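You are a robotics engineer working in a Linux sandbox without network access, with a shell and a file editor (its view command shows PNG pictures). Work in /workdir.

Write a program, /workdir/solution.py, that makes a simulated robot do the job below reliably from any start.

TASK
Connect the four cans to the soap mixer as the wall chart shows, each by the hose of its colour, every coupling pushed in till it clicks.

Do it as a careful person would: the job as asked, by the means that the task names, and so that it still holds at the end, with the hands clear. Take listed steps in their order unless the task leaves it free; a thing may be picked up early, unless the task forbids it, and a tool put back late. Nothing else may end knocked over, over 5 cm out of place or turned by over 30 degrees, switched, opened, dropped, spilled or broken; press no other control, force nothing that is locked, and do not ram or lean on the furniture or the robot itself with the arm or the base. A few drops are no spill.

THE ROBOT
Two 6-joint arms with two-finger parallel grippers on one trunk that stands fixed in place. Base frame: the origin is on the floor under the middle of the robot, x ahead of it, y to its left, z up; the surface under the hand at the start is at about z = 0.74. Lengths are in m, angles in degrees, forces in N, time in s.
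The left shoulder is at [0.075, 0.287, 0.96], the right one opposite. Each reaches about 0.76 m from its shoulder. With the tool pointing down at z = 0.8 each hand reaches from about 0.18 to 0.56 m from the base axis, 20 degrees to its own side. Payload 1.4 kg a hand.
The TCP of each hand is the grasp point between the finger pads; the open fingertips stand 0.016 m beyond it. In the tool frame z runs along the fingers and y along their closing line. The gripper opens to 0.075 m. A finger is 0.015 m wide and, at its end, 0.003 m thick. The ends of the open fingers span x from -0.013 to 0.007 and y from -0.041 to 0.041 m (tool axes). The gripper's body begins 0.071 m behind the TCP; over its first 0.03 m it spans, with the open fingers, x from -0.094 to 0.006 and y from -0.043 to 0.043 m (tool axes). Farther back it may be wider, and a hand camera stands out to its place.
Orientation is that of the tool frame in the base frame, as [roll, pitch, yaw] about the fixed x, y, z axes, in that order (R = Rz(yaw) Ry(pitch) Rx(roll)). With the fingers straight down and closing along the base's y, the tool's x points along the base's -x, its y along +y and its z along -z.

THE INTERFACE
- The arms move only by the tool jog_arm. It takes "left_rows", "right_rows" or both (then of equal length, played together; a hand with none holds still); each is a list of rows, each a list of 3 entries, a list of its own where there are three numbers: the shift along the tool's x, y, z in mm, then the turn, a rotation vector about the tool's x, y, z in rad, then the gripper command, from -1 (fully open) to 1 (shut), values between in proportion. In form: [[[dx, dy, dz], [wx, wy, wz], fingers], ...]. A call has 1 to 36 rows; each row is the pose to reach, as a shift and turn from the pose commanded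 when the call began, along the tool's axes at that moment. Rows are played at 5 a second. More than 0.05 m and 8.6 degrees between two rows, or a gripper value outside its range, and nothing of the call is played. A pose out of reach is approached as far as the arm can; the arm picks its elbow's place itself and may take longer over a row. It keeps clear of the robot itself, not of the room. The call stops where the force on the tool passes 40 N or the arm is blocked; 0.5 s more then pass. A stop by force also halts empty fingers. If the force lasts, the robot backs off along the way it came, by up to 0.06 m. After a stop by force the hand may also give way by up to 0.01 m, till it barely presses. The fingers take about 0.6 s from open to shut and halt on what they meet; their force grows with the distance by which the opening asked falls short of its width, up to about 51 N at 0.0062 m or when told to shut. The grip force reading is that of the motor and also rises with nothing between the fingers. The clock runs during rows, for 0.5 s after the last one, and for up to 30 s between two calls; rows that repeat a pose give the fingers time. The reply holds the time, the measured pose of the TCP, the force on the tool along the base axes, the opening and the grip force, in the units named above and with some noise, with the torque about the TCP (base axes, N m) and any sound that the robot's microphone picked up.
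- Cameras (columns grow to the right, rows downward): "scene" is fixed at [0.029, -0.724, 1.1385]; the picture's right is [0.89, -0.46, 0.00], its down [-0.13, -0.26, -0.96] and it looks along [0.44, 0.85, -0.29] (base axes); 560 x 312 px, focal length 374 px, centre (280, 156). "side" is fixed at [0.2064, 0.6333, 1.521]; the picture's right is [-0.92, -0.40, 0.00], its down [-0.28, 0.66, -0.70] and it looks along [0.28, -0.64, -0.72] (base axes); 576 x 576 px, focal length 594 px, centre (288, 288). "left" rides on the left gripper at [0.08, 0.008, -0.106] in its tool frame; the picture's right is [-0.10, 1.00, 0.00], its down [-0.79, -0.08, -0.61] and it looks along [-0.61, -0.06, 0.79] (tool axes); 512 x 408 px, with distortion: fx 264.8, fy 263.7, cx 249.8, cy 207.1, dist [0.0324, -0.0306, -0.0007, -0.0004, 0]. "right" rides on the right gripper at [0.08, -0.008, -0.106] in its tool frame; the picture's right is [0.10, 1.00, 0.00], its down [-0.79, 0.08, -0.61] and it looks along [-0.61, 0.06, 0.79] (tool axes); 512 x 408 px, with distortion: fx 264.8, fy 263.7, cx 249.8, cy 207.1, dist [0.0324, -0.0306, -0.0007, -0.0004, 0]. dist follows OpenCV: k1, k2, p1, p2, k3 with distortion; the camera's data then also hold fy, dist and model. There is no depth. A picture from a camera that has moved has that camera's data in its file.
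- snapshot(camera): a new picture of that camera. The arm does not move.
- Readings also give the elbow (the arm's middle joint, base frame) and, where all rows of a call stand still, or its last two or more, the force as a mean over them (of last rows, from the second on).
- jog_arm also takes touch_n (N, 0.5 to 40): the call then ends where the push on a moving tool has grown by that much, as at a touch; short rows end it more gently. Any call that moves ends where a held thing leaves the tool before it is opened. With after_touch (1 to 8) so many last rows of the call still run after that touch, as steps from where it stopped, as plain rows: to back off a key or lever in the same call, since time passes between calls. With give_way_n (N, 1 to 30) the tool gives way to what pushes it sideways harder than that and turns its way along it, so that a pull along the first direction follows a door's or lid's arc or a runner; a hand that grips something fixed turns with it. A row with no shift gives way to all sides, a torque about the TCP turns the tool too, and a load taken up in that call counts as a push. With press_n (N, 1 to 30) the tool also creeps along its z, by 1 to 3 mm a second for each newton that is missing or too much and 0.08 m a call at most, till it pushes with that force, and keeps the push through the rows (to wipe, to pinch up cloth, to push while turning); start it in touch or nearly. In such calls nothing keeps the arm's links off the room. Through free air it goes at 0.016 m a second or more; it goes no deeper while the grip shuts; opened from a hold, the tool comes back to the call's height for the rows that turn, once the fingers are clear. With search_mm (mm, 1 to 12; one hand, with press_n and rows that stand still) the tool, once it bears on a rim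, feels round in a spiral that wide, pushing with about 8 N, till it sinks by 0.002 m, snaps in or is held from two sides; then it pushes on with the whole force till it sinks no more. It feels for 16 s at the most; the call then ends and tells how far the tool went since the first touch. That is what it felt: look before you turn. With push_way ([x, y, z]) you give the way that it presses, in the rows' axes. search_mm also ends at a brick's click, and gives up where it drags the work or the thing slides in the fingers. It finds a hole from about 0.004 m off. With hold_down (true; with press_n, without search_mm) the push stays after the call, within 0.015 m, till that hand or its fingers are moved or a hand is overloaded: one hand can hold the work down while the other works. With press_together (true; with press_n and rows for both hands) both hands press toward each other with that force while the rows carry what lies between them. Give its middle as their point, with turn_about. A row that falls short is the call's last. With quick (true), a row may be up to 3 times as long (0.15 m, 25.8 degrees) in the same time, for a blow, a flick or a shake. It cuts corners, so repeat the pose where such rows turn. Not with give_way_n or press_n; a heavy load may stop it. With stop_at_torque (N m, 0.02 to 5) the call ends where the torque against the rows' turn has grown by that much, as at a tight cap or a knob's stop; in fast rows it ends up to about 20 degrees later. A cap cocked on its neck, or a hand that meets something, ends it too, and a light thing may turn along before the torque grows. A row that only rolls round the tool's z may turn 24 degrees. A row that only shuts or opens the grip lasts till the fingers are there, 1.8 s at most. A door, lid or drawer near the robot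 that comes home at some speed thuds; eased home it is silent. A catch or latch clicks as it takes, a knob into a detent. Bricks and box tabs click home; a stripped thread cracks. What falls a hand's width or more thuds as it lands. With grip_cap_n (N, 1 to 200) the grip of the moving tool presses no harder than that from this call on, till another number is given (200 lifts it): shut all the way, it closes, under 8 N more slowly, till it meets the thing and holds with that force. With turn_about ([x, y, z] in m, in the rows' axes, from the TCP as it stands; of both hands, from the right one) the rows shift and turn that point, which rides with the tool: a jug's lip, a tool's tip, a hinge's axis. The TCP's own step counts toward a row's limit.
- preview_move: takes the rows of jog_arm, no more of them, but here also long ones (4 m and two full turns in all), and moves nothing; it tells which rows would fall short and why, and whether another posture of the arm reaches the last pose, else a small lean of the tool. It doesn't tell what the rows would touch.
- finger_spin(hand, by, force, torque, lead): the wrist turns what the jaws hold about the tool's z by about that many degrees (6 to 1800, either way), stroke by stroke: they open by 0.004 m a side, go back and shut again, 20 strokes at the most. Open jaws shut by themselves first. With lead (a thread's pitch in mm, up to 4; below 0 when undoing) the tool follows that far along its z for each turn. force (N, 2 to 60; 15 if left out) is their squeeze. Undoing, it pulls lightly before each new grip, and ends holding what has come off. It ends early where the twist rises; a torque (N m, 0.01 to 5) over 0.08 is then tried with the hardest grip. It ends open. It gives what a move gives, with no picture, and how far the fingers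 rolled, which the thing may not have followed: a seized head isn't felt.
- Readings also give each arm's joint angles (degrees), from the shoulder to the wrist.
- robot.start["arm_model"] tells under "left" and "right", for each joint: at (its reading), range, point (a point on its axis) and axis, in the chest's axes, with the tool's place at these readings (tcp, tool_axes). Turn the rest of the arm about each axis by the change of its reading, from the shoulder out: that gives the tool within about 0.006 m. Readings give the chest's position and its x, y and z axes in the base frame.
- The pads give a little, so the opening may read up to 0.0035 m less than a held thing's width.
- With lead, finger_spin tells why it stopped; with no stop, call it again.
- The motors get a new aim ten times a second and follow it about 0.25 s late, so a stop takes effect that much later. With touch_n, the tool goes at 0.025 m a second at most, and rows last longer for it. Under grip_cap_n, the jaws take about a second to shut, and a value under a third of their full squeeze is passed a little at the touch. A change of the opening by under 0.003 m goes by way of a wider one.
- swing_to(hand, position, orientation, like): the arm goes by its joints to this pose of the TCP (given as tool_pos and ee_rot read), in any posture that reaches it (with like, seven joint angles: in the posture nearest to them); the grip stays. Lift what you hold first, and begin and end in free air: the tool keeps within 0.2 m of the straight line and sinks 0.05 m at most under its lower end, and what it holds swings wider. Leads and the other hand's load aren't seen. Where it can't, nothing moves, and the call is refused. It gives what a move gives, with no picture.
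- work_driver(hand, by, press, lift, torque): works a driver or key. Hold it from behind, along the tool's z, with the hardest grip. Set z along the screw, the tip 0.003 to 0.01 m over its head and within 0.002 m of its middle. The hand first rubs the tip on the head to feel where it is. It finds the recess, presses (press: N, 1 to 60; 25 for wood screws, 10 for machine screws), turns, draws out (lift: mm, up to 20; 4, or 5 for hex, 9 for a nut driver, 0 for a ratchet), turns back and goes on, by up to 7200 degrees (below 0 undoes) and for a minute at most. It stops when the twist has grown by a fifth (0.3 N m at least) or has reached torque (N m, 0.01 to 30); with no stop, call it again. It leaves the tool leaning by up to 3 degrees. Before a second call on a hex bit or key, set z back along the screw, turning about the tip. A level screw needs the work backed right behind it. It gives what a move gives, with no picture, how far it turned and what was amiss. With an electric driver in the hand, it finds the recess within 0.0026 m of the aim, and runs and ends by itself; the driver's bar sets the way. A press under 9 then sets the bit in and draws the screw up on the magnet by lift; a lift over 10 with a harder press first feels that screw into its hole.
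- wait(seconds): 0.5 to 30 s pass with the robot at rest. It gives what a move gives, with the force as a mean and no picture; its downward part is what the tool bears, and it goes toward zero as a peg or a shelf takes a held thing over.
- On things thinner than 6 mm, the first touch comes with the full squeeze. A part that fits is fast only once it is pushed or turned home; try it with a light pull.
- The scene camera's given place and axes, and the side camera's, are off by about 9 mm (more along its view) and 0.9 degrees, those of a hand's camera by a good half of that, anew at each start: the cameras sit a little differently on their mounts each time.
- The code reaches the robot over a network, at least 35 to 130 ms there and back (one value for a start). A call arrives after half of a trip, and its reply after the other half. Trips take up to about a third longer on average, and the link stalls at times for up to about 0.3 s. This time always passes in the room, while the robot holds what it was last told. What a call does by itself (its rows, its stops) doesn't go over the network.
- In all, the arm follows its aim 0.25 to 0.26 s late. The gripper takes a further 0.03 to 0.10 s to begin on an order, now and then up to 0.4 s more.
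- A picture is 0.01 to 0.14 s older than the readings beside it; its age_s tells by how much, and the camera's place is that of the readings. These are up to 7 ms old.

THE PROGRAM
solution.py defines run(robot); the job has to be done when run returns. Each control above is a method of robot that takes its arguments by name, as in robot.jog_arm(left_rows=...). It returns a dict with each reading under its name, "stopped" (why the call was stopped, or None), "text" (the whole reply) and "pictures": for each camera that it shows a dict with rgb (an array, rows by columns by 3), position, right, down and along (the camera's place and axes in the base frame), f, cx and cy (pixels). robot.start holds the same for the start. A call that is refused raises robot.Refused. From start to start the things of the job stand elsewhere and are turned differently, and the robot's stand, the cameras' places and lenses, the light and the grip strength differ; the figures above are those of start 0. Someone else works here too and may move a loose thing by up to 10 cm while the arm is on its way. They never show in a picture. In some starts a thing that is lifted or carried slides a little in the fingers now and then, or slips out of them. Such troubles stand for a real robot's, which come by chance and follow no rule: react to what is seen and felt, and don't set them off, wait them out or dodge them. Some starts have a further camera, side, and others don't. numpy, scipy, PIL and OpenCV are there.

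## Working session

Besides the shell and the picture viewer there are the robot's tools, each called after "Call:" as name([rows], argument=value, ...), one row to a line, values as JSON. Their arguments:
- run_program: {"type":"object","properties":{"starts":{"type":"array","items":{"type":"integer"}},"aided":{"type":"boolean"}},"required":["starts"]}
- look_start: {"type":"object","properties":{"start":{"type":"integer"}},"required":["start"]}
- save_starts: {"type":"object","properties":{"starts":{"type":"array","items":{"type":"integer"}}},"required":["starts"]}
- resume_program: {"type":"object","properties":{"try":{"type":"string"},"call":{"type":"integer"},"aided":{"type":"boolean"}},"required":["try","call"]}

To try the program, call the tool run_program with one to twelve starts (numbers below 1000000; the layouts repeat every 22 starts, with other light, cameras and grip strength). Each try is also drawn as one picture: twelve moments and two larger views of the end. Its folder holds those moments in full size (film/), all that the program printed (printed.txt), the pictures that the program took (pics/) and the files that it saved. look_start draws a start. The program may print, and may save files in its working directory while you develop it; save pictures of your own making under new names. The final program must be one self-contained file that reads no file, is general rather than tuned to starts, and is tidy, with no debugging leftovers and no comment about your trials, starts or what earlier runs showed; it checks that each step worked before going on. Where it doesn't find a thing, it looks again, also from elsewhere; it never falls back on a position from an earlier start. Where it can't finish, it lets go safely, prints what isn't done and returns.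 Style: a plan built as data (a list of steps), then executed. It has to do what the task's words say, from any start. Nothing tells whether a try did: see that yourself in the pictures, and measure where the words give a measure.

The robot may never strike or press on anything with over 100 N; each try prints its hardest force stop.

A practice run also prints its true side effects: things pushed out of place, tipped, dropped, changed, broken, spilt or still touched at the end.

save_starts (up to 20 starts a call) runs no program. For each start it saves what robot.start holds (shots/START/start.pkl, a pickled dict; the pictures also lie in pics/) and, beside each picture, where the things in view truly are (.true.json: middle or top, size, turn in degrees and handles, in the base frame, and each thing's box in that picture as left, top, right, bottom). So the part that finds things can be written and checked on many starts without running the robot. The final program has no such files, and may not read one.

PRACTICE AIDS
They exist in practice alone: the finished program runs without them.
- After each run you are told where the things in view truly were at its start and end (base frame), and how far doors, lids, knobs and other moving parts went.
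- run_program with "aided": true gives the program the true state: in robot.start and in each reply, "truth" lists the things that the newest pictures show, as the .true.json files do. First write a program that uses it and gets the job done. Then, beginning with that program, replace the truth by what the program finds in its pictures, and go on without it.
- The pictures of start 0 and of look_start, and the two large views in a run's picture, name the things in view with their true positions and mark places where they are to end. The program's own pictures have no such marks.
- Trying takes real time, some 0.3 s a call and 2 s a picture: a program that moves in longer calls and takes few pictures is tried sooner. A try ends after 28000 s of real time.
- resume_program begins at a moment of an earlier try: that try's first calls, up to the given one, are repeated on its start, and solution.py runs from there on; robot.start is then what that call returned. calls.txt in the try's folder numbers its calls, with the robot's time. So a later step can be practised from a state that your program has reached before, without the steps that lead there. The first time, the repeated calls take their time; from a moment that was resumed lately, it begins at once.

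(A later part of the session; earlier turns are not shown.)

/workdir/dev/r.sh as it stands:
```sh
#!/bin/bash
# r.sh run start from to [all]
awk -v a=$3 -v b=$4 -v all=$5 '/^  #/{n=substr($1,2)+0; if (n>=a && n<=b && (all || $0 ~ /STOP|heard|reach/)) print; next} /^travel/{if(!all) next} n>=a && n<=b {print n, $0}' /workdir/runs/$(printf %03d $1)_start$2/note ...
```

```bash
cd /workdir/dev; ./r.sh 18 8 165 212 1 | cut -c1-230; python3 plugs.py 18 8 30
```

```text
 #165 r 5 [-13.9 -26.4 8.6] [0.2581, -0.4808, 0.8019] F [-2.1, 2.4, 0.5] w 0.0164 
 #166 r 6 [-20.8 2.9 20.7] [0.2739, -0.5049, 0.802] F [-1.7, 2.5, 2.8] w 0.0164 
 #167 r 3 [-19.5 4.6 2.6] [0.2808, -0.5108, 0.8082] F [-2.9, 3.9, -6.1] w 0.0164 
167 P 6 aim [-6.6 -1. 0.9] at [2.6 -0.1 8.] true [-0. 8. 5.] 2 
 #168 r 3 [-5.9 1.5 7.] [0.2824, -0.5142, 0.8046] F [-2.5, 3.1, -3.3] w 0.0164 
168 P 6 aim [2.6 -1. 0.9] at [5.9 -1.4 3.4] true [3. 6. 0.] 1 
 #169 r 3 [-2.1 0.5 2.5] [0.2838, -0.5148, 0.8046] F [-7.0, 5.9, 0.5] w 0.0164 
169 P 6 aim [5.9 -1. 0.9] at [7.3 -0.8 3.2] true [5. 6. 0.] 0 
 #170 r 2 [-1.3 0.1 1.2] [0.2841, -0.5167, 0.8045] F [-7.2, 7.0, 2.1] w 0.0164 
170 P 5 aim [10.3 -0.8 3.2] at [8.8 -1.9 2.9] true [5. 5. 0.] 0 
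 #171 r 2 [-17.2 4.1 3.4] [0.2867, -0.5181, 0.8058] F [-8.8, 8.6, 1.8] w 0.0164 
171 P 10 aim [11.8 -0.8 3.2] at [11.6 -0.9 4.1] true [7. 6. 0.] 0 
 #172 r 2 [-14.7 3.6 4.2] [0.2877, -0.5193, 0.8056] F [-15.1, 15.6, 13.3] w 0.0164 
172 P 14 aim [14.6 -0.8 3.2] at [13.1 -1.2 3.7] true [8. 5. -0.] -1 
 #173 r 2 [-10. 2.4 2.] [0.2882, -0.52, 0.806] F [-14.6, 17.5, 11.7] w 0.0164 
173 P 17 aim [15.1 -0.8 3.2] at [13.9 -1.3 4.] true [8. 5. -0.] -1 
 #174 r 2 [-10.2 2.5 2.3] [0.2889, -0.5206, 0.8066] F [-19.2, 16.7, 8.0] w 0.0164 
174 P 20 aim [15.9 -0.8 3.2] at [14.8 -1.1 4.6] true [8. 5. -0.] -1 
 #175 r 2 [-9.7 2.4 1.6] [0.29, -0.5212, 0.8071] F [-13.0, 14.3, 7.7] w 0.0164 
175 P 23 aim [15.8 -0.8 3.2] at [16. -0.8 4.8] true [10. 5. -0.] -1 
 #176 r 2 [-10.2 2.5 2.7] [0.2904, -0.5217, 0.8074] F [-21.2, 20.0, 4.5] w 0.0164 
176 P 26 aim [17. -0.8 3.2] at [16.6 -0.9 5.3] true [10. 5. -0.] -1 
 #177 r 4 [81.3 -23. -30.7] [0.2853, -0.5193, 0.8036] F [-0.3, 0.9, 3.7] w 0.0164 
177 P 0 aim [13.6 -0.8 3.2] at [11.5 -2.7 2.] true [10. 5. 0.] 1 
 #178 r 6 [-5.4 13.3 -6.3] [0.2883, -0.5114, 0.806] F [3.0, -11.2, -15.0] w 0.0164 
178 P 3 aim [7.3 11.2 5.6] at [8. 4.1 4.7] true [6. 9. 1.] 1 
 #179 r 6 [-2.8 -24.2 3.5] [0.282, -0.5169, 0.8054] F [2.7, 2.7, -1.8] w 0.0164 
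179 P 3 aim [7.3 -12.8 4.8] at [7.5 -2.1 3.2] true [5. 6. 0.] 0 
 #180 r 2 [-6.3 16.1 2.4] [0.286, -0.5147, 0.8044] F [-7.7, 6.1, 4.7] w 0.0164 
180 P 5 aim [10.8 1. 4.] at [8.7 1.2 2.7] true [5. 6. 0.] 0 
 #181 r 2 [-16.9 4.1 3.] [0.2877, -0.517, 0.8056] F [-8.3, 8.3, 2.3] w 0.0164 
181 P 10 aim [11.7 1. 4.] at [11.5 0.6 3.7] true [7. 7. 0.] 0 
 #182 r 2 [-14.6 3.6 4.1] [0.2887, -0.5181, 0.806] F [-9.6, 9.7, 0.7] w 0.0164 
182 P 14 aim [14.5 1. 4.] at [12.9 0.5 3.9] true [7. 7. -0.] -1 
 #183 r 2 [-9.9 2.5 1.9] [0.2891, -0.5186, 0.8065] F [-14.1, 13.7, 0.6] w 0.0164 
183 P 17 aim [14.9 1. 4.] at [13.6 0.5 4.5] true [8. 6. -0.] -1 
 #184 r 2 [-10. 2.5 2.1] [0.2898, -0.5196, 0.8067] F [-12.9, 14.9, 10.0] w 0.0164 
184 P 20 aim [15.6 1. 4.] at [14.8 0.3 4.6] true [8. 6. -0.] -1 
 #185 r 2 [-9.8 2.4 1.8] [0.2908, -0.5197, 0.807] F [-16.4, 15.4, 6.5] w 0.0164 
185 P 23 aim [15.8 1. 4.] at [15.5 1. 4.8] true [9. 7. -0.] -1 
 #186 r 2 [-10. 2.5 2.3] [0.2921, -0.5199, 0.8078] F [-18.0, 17.0, 3.0] w 0.0164 
186 P 26 aim [16.5 1. 4.] at [16.6 1.9 5.6] true [10. 6. -0.] -1 
 #187 r 4 [80.9 -23.3 -30.2] [0.2865, -0.5179, 0.8043] F [0.6, 0.1, 1.4] w 0.0164 
187 P 0 aim [13.6 1. 4.] at [11.3 -0.8 2.3] true [9. 7. 0.] 0 
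 #188 r 6 [-3.9 11.5 -4.4] [0.2879, -0.5125, 0.8047] F [3.2, -10.1, -10.5] w 0.0164 
188 P 3 aim [7.3 11.2 4.] at [8.5 3.1 3.6] true [6. 7. 0.] 1 
 #189 r 6 [-2.8 -24.2 3.5] [0.2825, -0.5177, 0.8047] F [1.0, 6.2, 2.2] w 0.0164 
189 P 3 aim [7.3 -12.8 3.2] at [8.5 -2.2 2.8] true [5. 6. 0.] 0 
 #190 r 2 [-7.5 15.7 2.4] [0.2865, -0.5151, 0.805] F [-7.3, 4.6, 2.8] w 0.0164 
190 P 5 aim [11.5 0.5 3.2] at [9.3 1.3 3.1] true [6. 7. 0.] 0 
 #191 r 2 [-16.8 4. 2.9] [0.2869, -0.517, 0.8058] F [-9.4, 9.1, -0.4] w 0.0164 
191 P 10 aim [12.3 0.5 3.2] at [11. 0.2 3.9] true [7. 6. 0.] 0 
 #192 r 2 [-14. 3.4 3.2] [0.288, -0.5185, 0.8062] F [-11.4, 10.1, 2.0] w 0.0164 
192 P 14 aim [14. 0.5 3.2] at [12.8 -0.2 4.2] true [7. 6. -0.] -1 
 #193 r 2 [-10.2 2.5 2.2] [0.2883, -0.5188, 0.8066] F [-5.8, 9.5, 4.1] w 0.0164 
193 P 17 aim [14.8 0.5 3.2] at [13.2 -0.1 4.6] true [8. 6. -0.] -1 
 #194 r 2 [-9.9 2.5 2.] [0.2894, -0.5191, 0.807] F [-12.6, 12.6, 8.3] w 0.0164 
194 P 20 aim [15.2 0.5 3.2] at [14.1 0.5 4.8] true [8. 6. -0.] -1 
 #195 r 2 [-9.7 2.4 1.6] [0.2896, -0.5196, 0.8075] F [-7.9, 9.5, 2.3] w 0.0164 
195 P 23 aim [15.1 0.5 3.2] at [14.7 0.3 5.5] true [8. 6. -0.] -1 
 #196 r 2 [-9.9 2.5 2.1] [0.2905, -0.52, 0.8081] F [-20.0, 17.5, -2.4] w 0.0164 
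196 P 26 aim [15.7 0.5 3.2] at [15.6 0.7 6.] true [8. 6. -0.] -1 
 #197 r 4 [81. -23.2 -30.4] [0.2868, -0.5168, 0.804] F [-3.2, -0.4, -0.7] w 0.0164 
197 P 0 aim [12.6 0.5 3.2] at [10.7 0.1 2.2] true [8. 6. 0.] 0 
 #198 r 3 [18. -4.7 -3.7] [0.2854, -0.5156, 0.8032] F [3.0, -5.9, -2.3] w 0.0164 
198 P -5 aim [10.7 0.1 2.2] at [9. -0. 1.8] true [8. 6. 0.] 1 
 #199 r 3 [1.3 -0.3 -1.2] [0.2848, -0.5152, 0.8031] F [5.1, -4.7, -3.4] w 0.0164 
199 P -5 aim [9. 0.1 2.2] at [8.3 -0.1 1.7] true [7. 6. 0.] 1 
 #200 r 4 [-0. 0. 0.] [0.2779, -0.5101, 0.7974] F [2.2, -1.0, -1.8] w 0.0302 
 #201 r 5 [-7.5 11.4 -41.6] [0.273, -0.4819, 0.8304] F [0.0, -1.4, -2.7] w 0.0302 
201 TROUBLE the green coupling did not click
201 travel right 2 gap 0.006 of 0.002 [-43. -4. 130. 29. 91. 2.]
 #202 r 5 [-54.8 -9.9 -29.8] [0.2781, -0.5029, 0.8903] F [-1.6, 1.6, -0.5] w 0.075 
 #203 snapshot right
203 seat err [3.8 -2.1 -1.7] dh 2.0 pitch -0.1/1 7 q 0.74 [-1.729 3.029 -0.267]
203 AGAIN 7
203 travel right 2 gap 0.012 of 0.010 [-32. -8. 161. -18. 104. 13.]
 #204 r 5 [31.1 25.6 46.8] [0.2889, -0.4773, 0.8346] F [2.1, -1.6, -0.8] w 0.0302 
 #205 r 8 [8.7 -28.9 41.1] [0.2797, -0.508, 0.7944] F [-2.1, 4.9, 3.7] w 0.0302 
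 #206 r 3 [-9. -1.4 0.9] [0.2866, -0.5203, 0.8057] F [-0.3, -0.9, 0.6] w 0.0302 
 #207 r 3 [8.7 1.2 -1.6] [0.2839, -0.517, 0.8008] F [-0.6, -0.4, 3.1] w 0.0302 
 #208 r 4 [-0. 0. 0.] [0.283, -0.5165, 0.8002] F [-0.4, 0.8, -3.0] w 0.0 
 #209 r 4 [-0. 0. 0.] [0.283, -0.5166, 0.8004] F [1.9, -1.6, -1.0] w 0.03 
 #210 r 6 [-10.5 28.4 -40.6] [0.29, -0.4799, 0.8357] F [-0.6, -2.1, -2.9] w 0.03 
210 FAILED the green coupling did not click
210 STEP plug the green hose into the mixer
210 travel right 2 gap 0.010 of 0.009 [16. 25. 86. 43. 76. 65.]
 #211 r 18 [16.1 399.9 -210.5] [0.489, -0.0945, 0.9647] F [-6.5, -1.7, -2.4] w 0.0748 
 #212 snapshot right
212 travel right 2 gap 0.038 of 0.020 [21. 48. 68. 50. 85. -19.]
8 #56 bRc mouth -0.2 -0.7 |kept p 2.1/1 0.50 [(7.5,47)] p 0.2 dz -0.2 touch 4 sweeps 0 first [ 7 -0 0] 3 CLICK@14
8 #107 bRm mouth -0.7 -1.2 |kept p 1.9/1 0.45 [(6.5,48)] p -0.2 dz -1.1 touch 2 sweeps 3 first [0 3 0] 3 CLICK@17
8 #161 gRc mouth -0.8 2.4 |kept p 2.1/0 0.46 [(11.0,44)] p 0.9 dz -1.5 touch 3 sweeps 4 first [5 6 0] 0 the green coupling did not click
8 #230 gRm mouth 0.1 -1.3 |kept p 2.1/1 0.45 [(10.5,28)] p 0.8 dz -0.6 touch 2 sweeps 3 first [ 0 3 -0] 2 CLICK@17
8 #266 yRc mouth 1.5 -2.6 |kept p 4.2/4 0.43 [(7.0,74)] p 3.0 dz -1.1 touch 2 sweeps 0 first [6 2 0] 5 CLICK@14
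8 #317 yRm mouth 0.0 -1.1 |kept p 2.0/0 0.49 [(8.5,39)] p 0.9 dz -0.9 touch 3 sweeps 0 first [ 5 0 -1] 1 CLICK@14
8 #370 rRm mouth -2.2 -0.6 |kept p 2.2/1 0.48 [(11.0,36)] p 1.3 dz -0.7 touch 2 sweeps 2 first [-0 -2 2] 2 CLICK@17
8 #410 gRc mouth 0.9 2.3 |kept p 2.1/0 0.49 [(8.5,41)] p 0.3 dz -1.9 touch 3 sweeps 6 first [ 3 7 -0] 2 the green coupling did not click
8 #478 rRc mouth -0.0 0.5 |kept p 2.3/0 0.50 [(10.5,36)] p 0.5 dz -1.3 touch 3 sweeps 3 first [ 1 2 -0] 2 CLICK@23
8 #523 gRc mouth 0.2 3.0 |kept p 1.9/0 0.46 [(11.0,38)] p 0.7 dz -0.5 touch 3 sweeps 4 first [4 6 0] 1 the green coupling did not click
30 #54 bRc mouth -0.5 -0.7 |kept p 2.4/2 0.46 [(9.5,47)] p 0.5 dz -0.7 touch 2 sweeps 3 first [ 0 -1 3] 3 CLICK@17
30 #112 bRm mouth -1.1 -0.0 |kept p 2.2/1 0.42 [(9.5,30)] p 0.5 dz -1.2 touch 4 sweeps 0 first [ 7 -0 0] 3 CLICK@14
30 #164 gRc mouth -0.9 2.9 |kept p 1.8/1 0.41 [(7.0,21),(13.5,41)] p 1.7 dz -0.6 touch 3 sweeps 4 first [ 5 5 -1] 1 the green coupling did not click
30 #231 gRm mouth -1.1 0.1 |kept p 2.2/2 0.39 [(12.0,26)] p 1.9 dz -1.0 touch 4 sweeps 0 first [ 8 -1 -0] 2 CLICK@17
30 #268 yRc mouth 2.3 -2.8 |kept p 2.9/3 0.48 [(9.0,51)] p 2.1 dz -0.5 touch 3 sweeps 3 first [ 1 2 -4] 2 CLICK@14
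30 #328 yRm mouth -1.2 -0.9 |kept p 2.1/0 0.44 [(7.0,38)] p -1.3 dz -1.6 touch 3 sweeps 3 first [1 3 1] 4 CLICK@14
30 #381 rRc mouth 0.4 0.8 |kept p 2.2/1 0.43 [(11.5,29)] p 1.0 dz -0.7 touch 2 sweeps 3 first [1 4 1] 3 CLICK@20
30 #418 rRm mouth -2.4 -0.6 |kept p 2.0/1 0.45 [(6.5,16),(11.5,26)] p 0.8 dz -1.1 touch 3 sweeps 0 first [ 5 -1 0] 3 CLICK@17
30 #530 gRc mouth -0.1 3.0 |kept p 2.1/1 0.45 [(8.0,18),(12.5,32)] p 1.7 dz -0.3 touch 2 sweeps 4 first [ 5 7 -0] 2 the green coupling did not click
30 #611 gRc mouth 1.7 2.8 |kept p 2.2/5 0.39 [(7.5,20),(16.0,46)] p 6.9 dz 1.3 touch 2 sweeps 7 first [ 1 9 -1] 0 the green coupling did not click
```

```bash
cd /workdir/dev; cat lib.py; cat t_8b.py; cat ../runs/018_start8/printed.txt | head -40 | cut -c1-250; ls ../runs/018_start8
```

```text
import pickle, time, traceback, copy
_LOG=[]; _R=[None]
def note(*a): _LOG.append(' '.join(str(x) for x in a))
np.set_printoptions(precision=3,suppress=True,linewidth=200)
OFF={'soap base can':.315,'water can':.185,'soap mixer':0,'colour can':-.185,'scent can':-.315}
def things(o):
    t=o.get('truth') or []; return t['things'] if isinstance(t,dict) else t
def true_rack(T):
    for t in T:
        if t['name'] in OFF:
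            h=np.radians(t['yaw']+90); n=level(h); l=np.cross(UP,n)
            c=np.array(t['centre'])-OFF[t['name']]*l-0.0425*n; return Rack([c[0],c[1],.74,h])
def true_all(T,colour):
    H=[t for t in T if t['name']==colour+' hose']; out=[]
    for t in T:
        if t['name']==colour+' coupling':
            c=np.array(t['centre']); p=t['tilt']-90; d=level(np.radians(t['yaw']+90))
            out.append((Coupling(c,d),p))
    return out
def true_near(colour,p,way=None):
    C=true_all(things(_R[0].now),colour)
    if not C: return None,0
    t,pitch=min(C,key=lambda c:np.linalg.norm(c[0].centre-p))
    if way is not None and t.axis@way<0: t.axis=-t.axis
    return t,pitch
def check(what,c,colour,*more):
    t,p=true_near(colour,c.centre,c.axis)
    _R[0].extra.append((what,len(_R[0].log)-1,colour,c.centre,c.axis,_R[0].cam,' '.join(map(str,more))))
    note('    ',what,*(['err',np.round((c.centre-t.centre)@t.frame()*1000,1),'dh %.1f'%(wrap(heading_of(c.axis)-heading_of(t.axis))/DEG)] if t else []),'pitch %.1f/%d'%(np.arcsin(c.axis[2])/DEG,p),*more)
def probed(P,aim,push):
    T=things(_R[0].now); p=P.place(); k=int(np.argmin(abs(np.array(PORT_Y)-p[1]))); o=np.array([0,PORT_Y[k],PORT_Z]); more=[]
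    C=[t for t in T if t['name'].endswith('coupling')]; rack=_R[0].rack=getattr(_R[0],'__dict__').get('rack') or true_rack(T) or true_rack(things(_R[0].start))
    if C and rack:
        t=min(C,key=lambda t:np.linalg.norm(t['centre']-rack.port(k))); pt=t['tilt']-90
        more=['true',np.round((rack.local(np.array(t['centre']))+NIPPLE_END*np.array([1,0,pt*DEG])-o)*1000),pt]
    note('     P',push,'aim',np.round((aim-o)*1000,1),'at',np.round((p-o)*1000,1),*more,'CLICK' if P.clicked else '')
class Rec:
    def __init__(s, robot):
        s.r=robot; s.log=[('start',{},robot.start)]; s.start=robot.start; s.Refused=robot.Refused; s.now=dict(robot.start); s.extra=[]; s.cam=None; _R[0]=s
    def __getattr__(s,n):
        f=getattr(s.r,n)
        def g(**kw):
            if len(s.log)>LIMIT: raise RuntimeError('call limit')
            out=f(**kw); s.log.append((n,kw,out)); s.now.update(out)
            h='left' if 'left_rows' in kw else 'right'
            if n=='jog_arm':
                rows=kw[h+'_rows']
                note('  #%d'%(len(s.log)-1),h[0],len(rows),np.round(rows[-1][0],1),{k:v for k,v in kw.items() if 'rows' not in k and k!='push_way'} or '','t',out.get('t'),out[h+'_tool_pos'],'F',out[h+'_wrist_force'],'w',out[h+'_gripper_width'],('STOP '+out['stopped'].split(';')[0]) if out.get('stopped') else '',{k:v for k,v in out.items() if k not in s.start and k not in('stopped','text','taken','truth') and 'allow' not in k and 'stopped' not in k and 'mean' not in k} or '')
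            else: note('  #%d'%(len(s.log)-1),n,*[v for k,v in kw.items() if 'rows' not in k])
            return out
        return g
    def dump(s):
        pickle.dump(s.log,open('log.pkl','wb')); pickle.dump(s.extra,open('extra.pkl','wb')); open('notes.txt','w').write('\n'.join(_LOG)+'\n')
_look=Arm.look
def _look2(self):
    v=_look(self)
    if _R[0]: _R[0].cam=(v.position,v.axes); _R[0].extra.append(('cam',len(_R[0].log)-1,v.position,v.axes,np.packbits(v.hidden)))
    return v
Arm.look=_look2
LIMIT=1500
_run=run
def run(robot):
    r=Rec(robot)
    try: _run(r)
    except Exception: note(traceback.format_exc()); print(traceback.format_exc()[-500:])
    finally:
        r.dump(); print('calls',len(r.log),'snaps',sum('snap' in str(o.get('heard')) for _,_,o in r.log),'troubles',sum(l.startswith('TROUBLE') for l in _LOG),'pops',sum('pop' in str(o.get('heard')) for _,_,o in r.log),'lays',sum(l.startswith('LAY') for l in _LOG),'cpu %.0f'%time.process_time())
from t_plan import *
job,rack,cs=mk(8)
for a in job.arms:
 for p in range(8):
  for h in (hold_of(45*DEG),PLUG_HOLD):
    ax=job.plug_axes(a,h,p)
    if ax is not None: print(a.side,p,roll_of(rack,ax),[round(np.linalg.norm(rotvec(plugging_pose(a,h,ax,job.before_port(p,g))[1]@ax.T))/DEG,1) for g in(-.013,0,.006,.035,.06)])
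Not done: plug the green hose into its can (the green coupling did not click).
calls 579 snaps 7 troubles 3 pops 0 lays 4 cpu 44
calls.txt
extra.pkl
film
film.png
log.pkl
notes.txt
pics
printed.txt
solution.py
```

```bash
cd /workdir/dev; ./r.sh 18 8 345 356 1 | cut -c1-330; python3 show.py 18 8: 150-164 203; grep -n "blocked" ../runs/018_start8/*.txt | cut -c1-500
```

```text
 #345 r 4 [0. 0. -0.] [0.1923, -0.2975, 0.7568] F [1.9, 1.0, 0.5] w 0.0168 
345 gripped 0.0168 off plan [-1.57 -0.291 0.017]
 #346 r 7 [14. 1.6 -58.5] [0.1948, -0.2961, 0.8165] F [1.2, -0.5, -2.6] w 0.0168 
 #347 snapshot right
347 caught 0
347 LAY [-0.12 -0.34 0.009] -60
347 travel right 2 gap 0.018 of 0.016 [-29. -3. 154. 25. 105. -104.]
 #348 r 8 [113.9 -127.6 29.8] [0.1998, -0.4708, 0.8144] F [2.3, -1.0, -0.6] w 0.0168 
 #349 r 4 [-11.9 -0. 44.4] [0.1986, -0.4678, 0.7692] F [0.2, -0.4, 1.7] w 0.0168 
 #350 r 4 [-1.7 -1.8 12.7] [0.1997, -0.4697, 0.7557] F [-1.8, 1.7, 3.7] w 0.0168 
 #351 r 4 [0. -0. -0.] [0.1997, -0.4696, 0.7558] F [-0.1, -0.2, 0.7] w 0.0296 
 #352 r 7 [14.5 0.4 -58.4] [0.2006, -0.4695, 0.8147] F [0.2, -0.7, -2.8] w 0.0296 
352 travel right 3 gap 0.008 of 0.003 [-57. 4. 133. 39. 94. 48.]
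 #353 r 26 [27.3 6.1 -94.8] [0.1938, -0.4805, 0.8298] F [2.3, -1.0, -0.2] w 0.075 STOP stopped in row 6 (right hand): the arm was blocked (arm near the robot's body) {}
353 FAILED the right arm was stopped on its way
353 STEP plug the red hose into the mixer
353 travel right 2 gap 0.017 of 0.017 [16. 25. 86. 43. 76. 65.]
 #354 r 22 [-445. -9.7 -234.3] [0.4827, -0.0921, 0.9625] F [2.4, 1.0, 1.2] w 0.075 {}
 #355 snapshot right
355 travel right 2 gap 0.038 of 0.020 [33. 47. 69. 49. 86. -17.]
 #356 r 18 [52.7 -39.8 115.4] [0.4611, -0.0359, 0.8446] F [-5.7, -2.9, 0.2] w 0.075 {}
../runs/018_start8/notes.txt:613:  #353 r 26 [ 27.3   6.1 -94.8]  t 491.8 [0.1938, -0.4805, 0.8298] F [2.3, -1.0, -0.2] w 0.075 STOP stopped in row 6 (right hand): the arm was blocked (arm near the robot's body) {'stops so far': 1}
```

View /workdir/view/a.png

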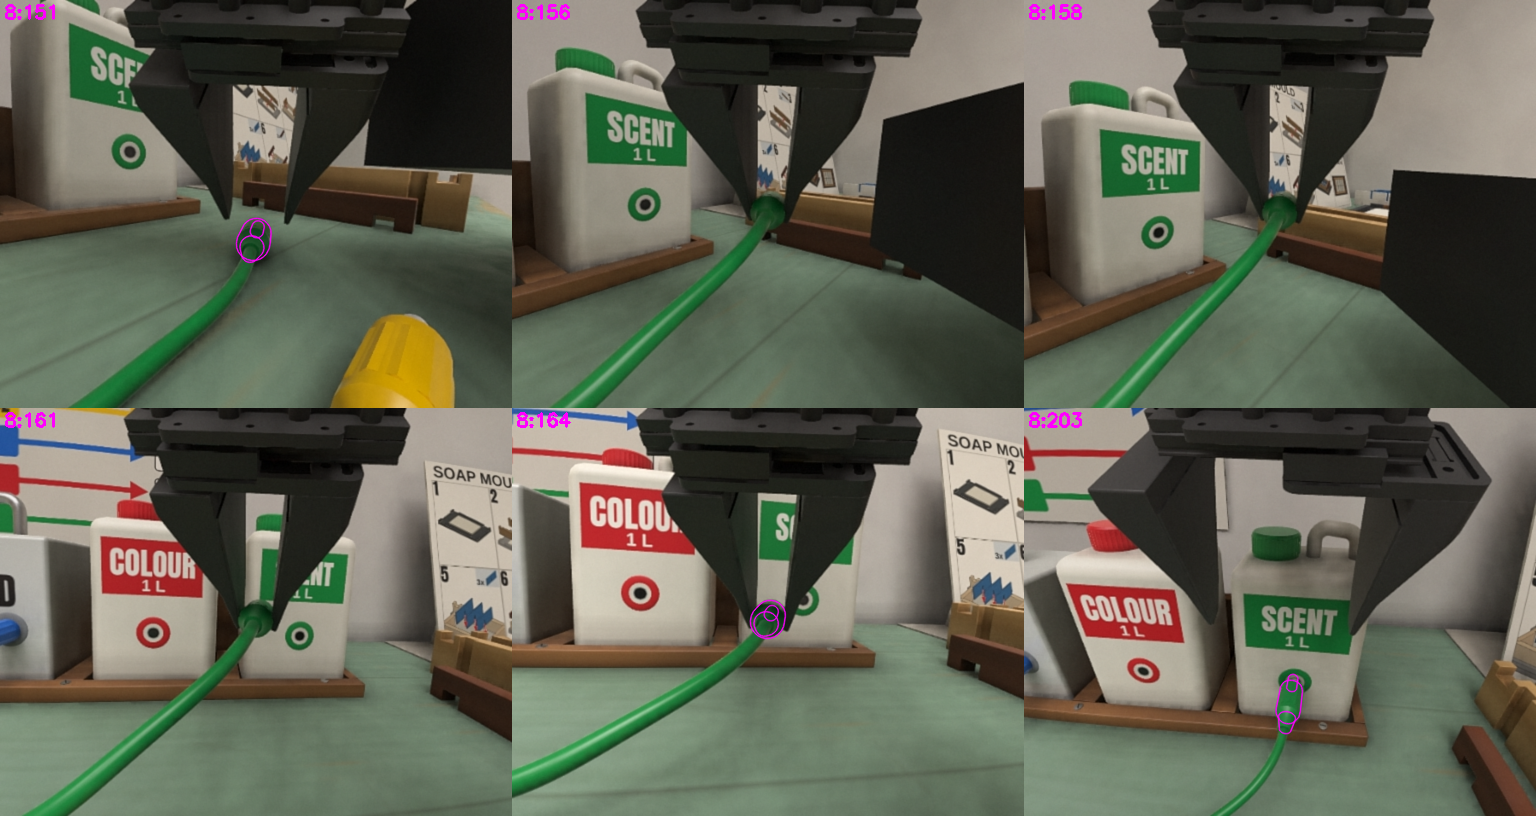

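View /workdir/runs/018_start8/film.png

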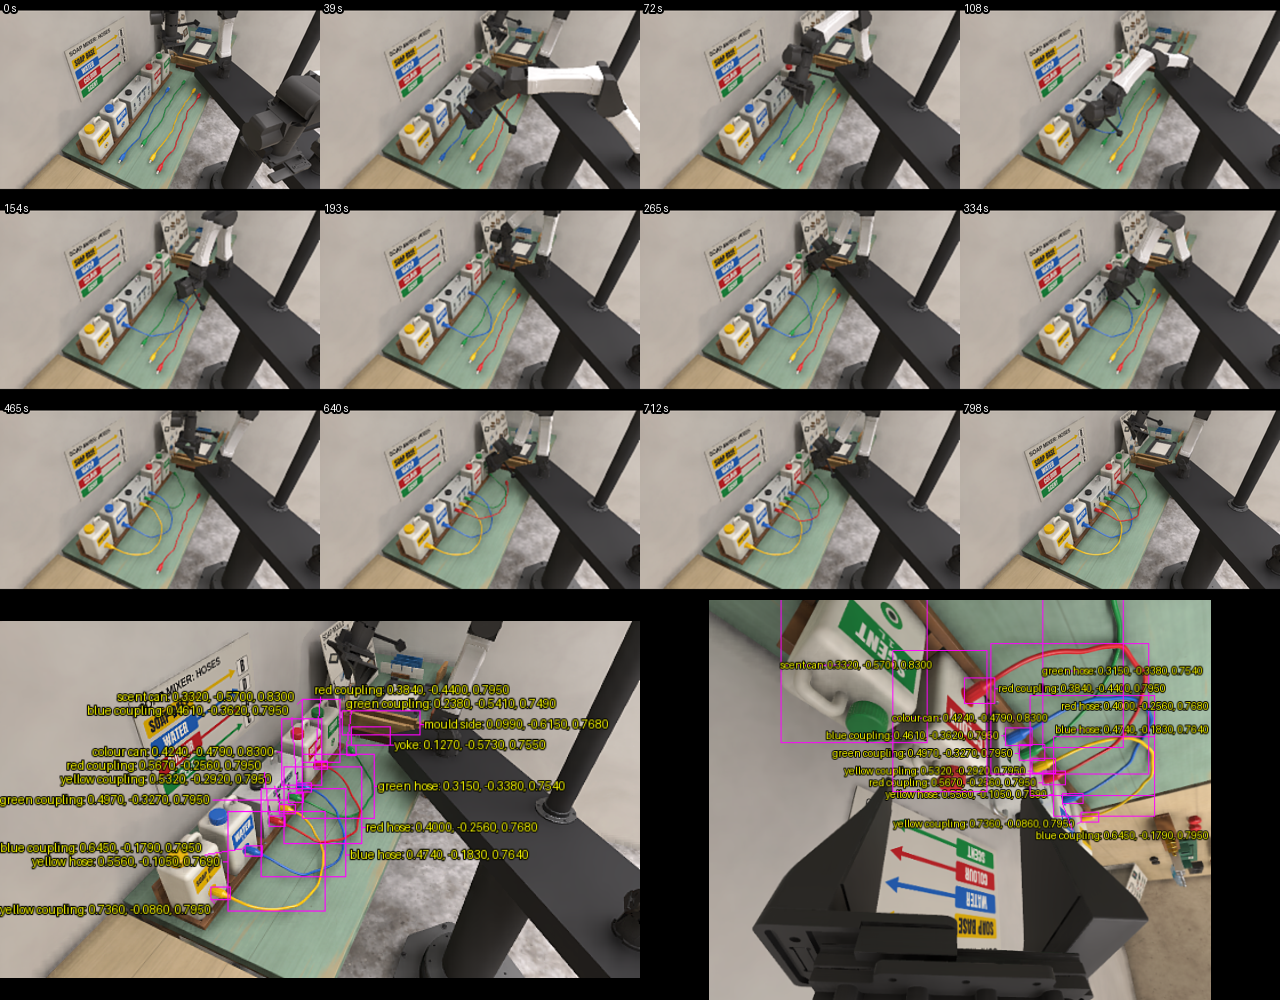

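```bash
cd /workdir/dev; cat t_plan.py; cat t_8.py; grep -h "blocked" ../runs/*/notes.txt | cut -c1-260
```

```text
from t_find import *
from multiprocessing import Pool
def mk(s):
    st=load(s); T=truth(s); rack=true_rack(T)
    job=Job.__new__(Job); R=Start(st); job.arms=[Arm(R,dict(st),h) for h in('left','right')]; job.room=Room(job.arms,rack); job.bench_views=[]; job.clutter=lambda *a:0; job.used_spots={p:[] for p in range(8)}
    return job,rack,true_couplings(T)
def roll_of(rack,ax): return round(turn_between(rack.axes[:,1],ax[:,1],rack.inward)/DEG)
def one(s):
    job,rack,cs=mk(s); t=time.time()
    out=[' '.join('.' if r is None else '%d'%roll_of(rack,r) for r in [job.plug_axes(a,hold_of(47*DEG,ahead=.0105),p) for p in range(8)]) for a in job.arms]
    for col,ports in dict(yellow=(0,3),blue=(1,5),red=(2,6),green=(4,7)).items():
        for c,p in zip(sorted(cs[col],key=lambda c:-rack.local(c.centre)[1]),ports):
            d=job.plug_grasp(c,p); g=d or job.any_grasp(c)
            out.append(col[0]+':'+('NONE' if not g else '%s%d%s/%d'%(g.arm.side[0].upper() if d else g.arm.side[0],round(np.arcsin(g.held.axis[2]*-np.sign(g.held.axis[0]))/DEG),'f' if g.held.axis[0]>0 else '',round(g.roll/DEG))))
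    return '%d %s %.1f'%(s,'|'.join(out),time.time()-t)
if __name__=='__main__': print('\n'.join(Pool(2).map(one,[int(a) for a in sys.argv[1:]] or [s for s in range(22) if s!=18])))
from t_plan import *
import re
job,rack,cs=mk(8); a=job.arms[1]; h=hold_of(45*DEG)
def P(roll,gap,yaw=0,h=h,slant=2): return pose_with_tip(h,rot(yaw*DEG*UP)@pose_for(h.turned(-slant*DEG,up=-UP),rack.seat(7),roll*DEG)[1],rack.point(-gap,PORT_Y[7],PORT_Z))
def info(p):
    j=a.kinematics.inverse(p); c,r=a.balls(j,.018); g=box_gaps(c,[((-9,-.42,-9),(.16,.42,.86))])-r; g2=box_gaps(c,ROBOT_STAND[1:])-r; f=box_gaps(rack.local(c),FIXTURES)-r; b=(rack.local(c)[:,2]-r)[FINGER_BALLS:]
    return g,g2,f,b,a.margin(j)/DEG
if __name__=='__main__':
  R={}
  for l in open('/workdir/runs/013_start8/notes.txt'):
    m=re.match(r'(-?\d+) (-?\d+) (-?[\d.]+) (.*)',l)
    if m:
        g=info(P(int(m[1]),float(m[3]),int(m[2])))[0]; R.setdefault((m[1],m[2]),[]).append('%s%d/%d'%('+' if 'every' in m[4] or 'another' in m[4] else 'x',g.min()*1000,g[56]*1000))
  for k in R: print(k,*R[k])
  for roll in (45,30,0,-15,-30,-45,-60,-75):
    for yaw in (0,-4,-8,4):
        g,g2,f,b,m=info(P(roll,.008,yaw)); f2=info(P(roll,-.013,yaw))[2]
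        print(roll,yaw,'stand %d (%d) upper %d fix %d (%d) bench %d margin %d'%(g.min()*1000,g.argmin(),g2.min()*1000,f2.min()*1000,f2.argmin(),b.min()*1000,m))
  #62 l 2 [-10.5   0.3   1.9]  t 642.5 [0.4972, 0.3109, 0.7884] F [-1.1, -0.2, -0.5] w 0.0164 STOP stopped in row 2 (left hand): the arm was blocked {'stops so far': '2, the hardest at 40 N'}
  #353 r 26 [ 27.3   6.1 -94.8]  t 491.8 [0.1938, -0.4805, 0.8298] F [2.3, -1.0, -0.2] w 0.075 STOP stopped in row 6 (right hand): the arm was blocked (arm near the robot's body) {'stops so far': 1}
```

```bash
cd /workdir/dev; python3 t_8.py; python3 t_8b.py; head -30 ../runs/013_start8/notes.txt | cut -c1-300
```

```text
('0', '0') x-4/188 x-10/181 x-14/176 x-18/172 x-21/167 x-25/163 x-28/159 x-35/150 x-42/142
('-30', '0') +3/204 x-2/198 x-5/194 x-9/190 x-12/186 x-16/182 x-20/178 x-27/170 x-34/163
('-45', '0') +7/214 +1/208 x-1/204 x-5/200 x-8/197 x-12/193 x-15/189 x-22/182 x-30/175
('-60', '0') +11/221 +5/215 +1/211 x-1/208 x-5/204 x-8/201 x-12/197 x-19/190 x-26/183
('-75', '0') +14/223 +8/217 +4/213 +1/209 +-2/206 x-5/202 x-9/199 x-16/191 x-23/184
('-90', '0') x16/218 x10/212 x6/208 x3/204 x0/201 x-3/197 x-7/194 x-14/187 x-21/179
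('30', '0') x-4/181 x-11/174 x-15/169 x-18/165 x-22/160 x-25/155 x-29/151 x-36/142 x-43/133
('60', '0') x-5/187 x-12/180 x-17/176 x-20/171 x-24/167 x-27/162 x-31/158 x-38/150 x-45/141
('-60', '-4') +21/229 +15/223 +12/219 +8/216 +4/212 +1/208 x-2/205 x-9/198 x-16/190
45 0 stand -21 (61) upper 51 fix 4 (15) bench 45 margin 17
45 -4 stand -21 (62) upper 50 fix 7 (15) bench 46 margin 13
45 -8 stand -12 (62) upper 44 fix 10 (16) bench 46 margin 10
45 4 stand -16 (61) upper 54 fix 1 (15) bench 45 margin 21
30 0 stand -20 (62) upper 51 fix 4 (5) bench 51 margin 13
30 -4 stand -18 (62) upper 41 fix 6 (26) bench 51 margin 11
30 -8 stand -9 (62) upper 31 fix 7 (26) bench 51 margin 9
30 4 stand -21 (61) upper 53 fix 0 (25) bench 51 margin 16
0 0 stand -20 (62) upper 33 fix 8 (15) bench 58 margin 10
0 -4 stand -11 (62) upper 34 fix 7 (15) bench 58 margin 10
0 -8 stand -1 (62) upper 37 fix 7 (15) bench 58 margin 11
0 4 stand -18 (62) upper 33 fix 7 (35) bench 58 margin 10
-15 0 stand -15 (62) upper 42 fix 4 (15) bench 55 margin 11
-15 -4 stand -6 (62) upper 50 fix 1 (15) bench 55 margin 13
-15 -8 stand 3 (62) upper 59 fix -2 (15) bench 55 margin 14
-15 4 stand -22 (62) upper 35 fix 7 (5) bench 55 margin 10
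-30 0 stand -11 (62) upper 52 fix -3 (16) bench 51 margin 13
-30 -4 stand -1 (62) upper 56 fix -6 (16) bench 51 margin 16
-30 -8 stand 8 (62) upper 62 fix -6 (16) bench 51 margin 19
-30 4 stand -20 (62) upper 49 fix 2 (16) bench 51 margin 11
-45 0 stand -7 (62) upper 53 fix -3 (26) bench 46 margin 17
-45 -4 stand 2 (62) upper 58 fix -9 (16) bench 46 margin 20
-45 -8 stand 12 (62) upper 65 fix -16 (16) bench 46 margin 25
-45 4 stand -16 (62) upper 51 fix 1 (26) bench 46 margin 13
-60 0 stand -3 (62) upper 54 fix -3 (36) bench 40 margin 20
-60 -4 stand 6 (62) upper 60 fix -10 (16) bench 40 margin 21
-60 -8 stand 17 (62) upper 69 fix -18 (16) bench 40 margin 19
-60 4 stand -13 (62) upper 51 fix 2 (36) bench 40 margin 16
-75 0 stand 0 (62) upper 56 fix -3 (36) bench 26 margin 13
-75 -4 stand 9 (62) upper 63 fix -11 (16) bench 26 margin 10
-75 -8 stand 20 (62) upper 71 fix -18 (16) bench 26 margin 8
-75 4 stand -10 (62) upper 51 fix 3 (36) bench 26 margin 4
right 0 45 [np.float64(0.0), np.float64(0.0), np.float64(0.0), np.float64(0.0), np.float64(0.0)]
right 1 0 [np.float64(0.0), np.float64(0.0), np.float64(0.0), np.float64(0.0), np.float64(0.0)]
right 1 0 [np.float64(0.0), np.float64(0.0), np.float64(0.0), np.float64(0.0), np.float64(0.0)]
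right 2 0 [np.float64(0.0), np.float64(0.0), np.float64(0.0), np.float64(0.0), np.float64(0.0)]
right 2 0 [np.float64(0.0), np.float64(0.0), np.float64(0.0), np.float64(0.0), np.float64(0.0)]
right 3 0 [np.float64(0.0), np.float64(0.0), np.float64(0.0), np.float64(0.0), np.float64(0.0)]
right 3 0 [np.float64(0.0), np.float64(0.0), np.float64(0.0), np.float64(0.0), np.float64(0.0)]
right 4 0 [np.float64(0.0), np.float64(0.0), np.float64(0.0), np.float64(0.0), np.float64(0.0)]
right 4 0 [np.float64(0.0), np.float64(0.0), np.float64(0.0), np.float64(0.0), np.float64(0.0)]
right 5 0 [np.float64(0.0), np.float64(0.0), np.float64(0.0), np.float64(0.0), np.float64(0.0)]
right 5 0 [np.float64(0.0), np.float64(0.0), np.float64(0.0), np.float64(0.0), np.float64(0.0)]
right 6 0 [np.float64(0.0), np.float64(0.0), np.float64(0.0), np.float64(0.0), np.float64(0.0)]
right 6 0 [np.float64(0.0), np.float64(0.0), np.float64(0.0), np.float64(0.0), np.float64(0.0)]
right 7 0 [np.float64(5.0), np.float64(8.5), np.float64(10.5), np.float64(18.0), np.float64(24.0)]
right 7 0 [np.float64(6.0), np.float64(9.5), np.float64(11.0), np.float64(18.5), np.float64(24.5)]
travel right 2 gap 0.038 of 0.020 [-45. -27. 153.   6.  90.  -0.]
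  #1 r 12 [  57.8 -142.9  125.1]  t 3.1 [0.2578, -0.4987, 0.9033] F [2.4, -2.4, 0.8] w 0.0172  
0 0 -0.013 right hand would fall short: row 1 (row 1: the arm would meet the robot's body; short by 0.053 m and 0.0 degrees; no clear posture reaches the last pose from here; it does with the tool turned by [-7.0, 7.0, -11.0] degrees about the base axes)
0 0 -0.005 right hand would fall short: row 1 (row 1: the arm would meet the robot's body; short by 0.052 m and 0.0 degrees; no clear posture reaches the last pose from here; it does with the tool turned by [-7.0, 7.0, -11.0] degrees about the base axes)
0 0 0 right hand would fall short: row 1 (row 1: the arm would meet the robot's body; short by 0.052 m and 0.0 degrees; no clear posture reaches the last pose from here; it does with the tool turned by [-7.0, 7.0, -11.0] degrees about the base axes)
0 0 0.005 right hand would fall short: row 1 (row 1: the arm would meet the robot's body; short by 0.051 m and 0.0 degrees; no clear posture reaches the last pose from here; it does with the tool turned by [-7.0, 7.0, -11.0] degrees about the base axes)
0 0 0.01 right hand would fall short: row 1 (row 1: the arm would meet the robot's body; short by 0.052 m and 0.0 degrees; no clear posture reaches the last pose from here; it does with the tool turned by [-14.0, 15.0, -22.0] degrees about the base axes)
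0 0 0.015 right hand would fall short: row 1 (row 1: the arm would meet the robot's body; short by 0.052 m and 0.0 degrees; no clear posture reaches the last pose from here; it does with the tool turned by [-14.0, 15.0, -22.0] degrees about the base axes)
0 0 0.02 right hand would fall short: row 1 (row 1: the arm would meet the robot's body; short by 0.052 m and 0.0 degrees; no clear posture reaches the last pose from here; it does with the tool turned by [-14.0, 15.0, -22.0] degrees about the base axes)
0 0 0.03 right hand would fall short: row 1 (row 1: the arm would meet the robot's body; short by 0.052 m and 0.0 degrees; no clear posture reaches the last pose from here; it does with the tool turned by [-14.0, 15.0, -22.0] degrees about the base axes)
0 0 0.04 right hand would fall short: row 1 (row 1: the arm would meet the robot's body; short by 0.053 m and 0.0 degrees; no clear posture reaches the last pose from here; it does with the tool turned by [-14.0, 15.0, -22.0] degrees about the base axes)
-30 0 -0.013 right hand would fall short: row 1 (row 1: the arm would meet the robot's body; short by 0.054 m and 14.0 degrees; another posture of the arm reaches the last pose)
-30 0 -0.005 right hand would fall short: row 1 (row 1: the arm would meet the robot's body; short by 0.053 m and 14.0 degrees; no clear posture reaches the last pose from here; it does with the tool turned by [-11.0, 3.0, -10.0] degrees about the base axes)
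-30 0 0 right hand would fall short: row 1 (row 1: the arm would meet the robot's body; short by 0.053 m and 14.0 degrees; no clear posture reaches the last pose from here; it does with the tool turned by [-11.0, 3.0, -10.0] degrees about the base axes)
-30 0 0.005 right hand would fall short: row 1 (row 1: the arm would meet the robot's body; short by 0.053 m and 15.0 degrees; no clear posture reaches the last pose from here; it does with the tool turned by [-11.0, 3.0, -10.0] degrees about the base axes)
-30 0 0.01 right hand would fall short: row 1 (row 1: the arm would meet the robot's body; short by 0.053 m and 15.0 degrees; no clear posture reaches the last pose from here; it does with the tool turned by [-11.0, 3.0, -10.0] degrees about the base axes)
-30 0 0.015 right hand would fall short: row 1 (row 1: the arm would meet the robot's body; short by 0.053 m and 15.0 degrees; no clear posture reaches the last pose from here; it does with the tool turned by [-11.0, 3.0, -10.0] degrees about the base axes)
-30 0 0.02 right hand would fall short: row 1 (row 1: the arm would meet the robot's body; short by 0.053 m and 15.0 degrees; no clear posture reaches the last pose from here; it does with the tool turned by [-1.0, 9.0, -12.0] degrees about the base axes)
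-30 0 0.03 right hand would fall short: row 1 (row 1: the arm would meet the robot's body; short by 0.054 m and 15.0 degrees; no clear posture reaches the last pose from here; it does with the tool turned by [-22.0, 7.0, -19.0] degrees about the base axes)
-30 0 0.04 right hand would fall short: row 1 (row 1: the arm would meet the robot's body; short by 0.055 m and 15.0 degrees; no clear posture reaches the last pose from here; it does with the tool turned by [-22.0, 7.0, -19.0] degrees about the base axes)
-45 0 -0.013 right hand would fall short: row 1 (row 1: the arm would meet the robot's body; short by 0.054 m and 22.0 degrees; another posture of the arm reaches the last pose)
-45 0 -0.005 right hand would fall short: row 1 (row 1: the arm would meet the robot's body; short by 0.054 m and 23.0 degrees; another posture of the arm reaches the last pose)
-45 0 0 right hand would fall short: row 1 (row 1: the arm would meet the robot's body; short by 0.054 m and 23.0 degrees; no clear posture reaches the last pose from here; it does with the tool turned by [-13.0, 2.0, -8.0] degrees about the base axes)
-45 0 0.005 right hand would fall short: row 1 (row 1: the arm would meet the robot's body; short by 0.054 m and 23.0 degrees; no clear posture reaches the last pose from here; it does with the tool turned by [-13.0, 2.0, -8.0] degrees about the base axes)
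-45 0 0.01 right hand would fall short: row 1 (row 1: the arm would meet the robot's body; short by 0.054 m and 23.0 degrees; no clear posture reaches the last pose from here; it does with the tool turned by [-13.0, 2.0, -8.0] degrees about the base axes)
-45 0 0.015 right hand would fall short: row 1 (row 1: the arm would meet the robot's body; short by 0.054 m and 23.0 degrees; no clear posture reaches the last pose from here; it does with the tool turned by [-13.0, 2.0, -8.0] degrees about the base axes)
-45 0 0.02 right hand would fall short: row 1 (row 1: the arm would meet the robot's body; short by 0.054 m and 23.0 degrees; no clear posture reaches the last pose from here; it does with the tool turned by [-4.0, 7.0, -13.0] degrees about the base axes)
-45 0 0.03 right hand would fall short: row 1 (row 1: the arm would meet the robot's body; short by 0.056 m and 23.0 degrees; no clear posture reaches the last pose from here; it does with the tool turned by [-4.0, 7.0, -13.0] degrees about the base axes)
-45 0 0.04 right hand would fall short: row 1 (row 1: the arm would meet the robot's body; short by 0.056 m and 23.0 degrees; no clear posture reaches the last pose from here; it does with the tool turned by [-25.0, 4.0, -16.0] degrees about the base axes)
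-60 0 -0.013 right hand would fall short: row 1 (row 1: the arm would meet the robot's body; short by 0.056 m and 31.0 degrees; another posture of the arm reaches the last pose)
```

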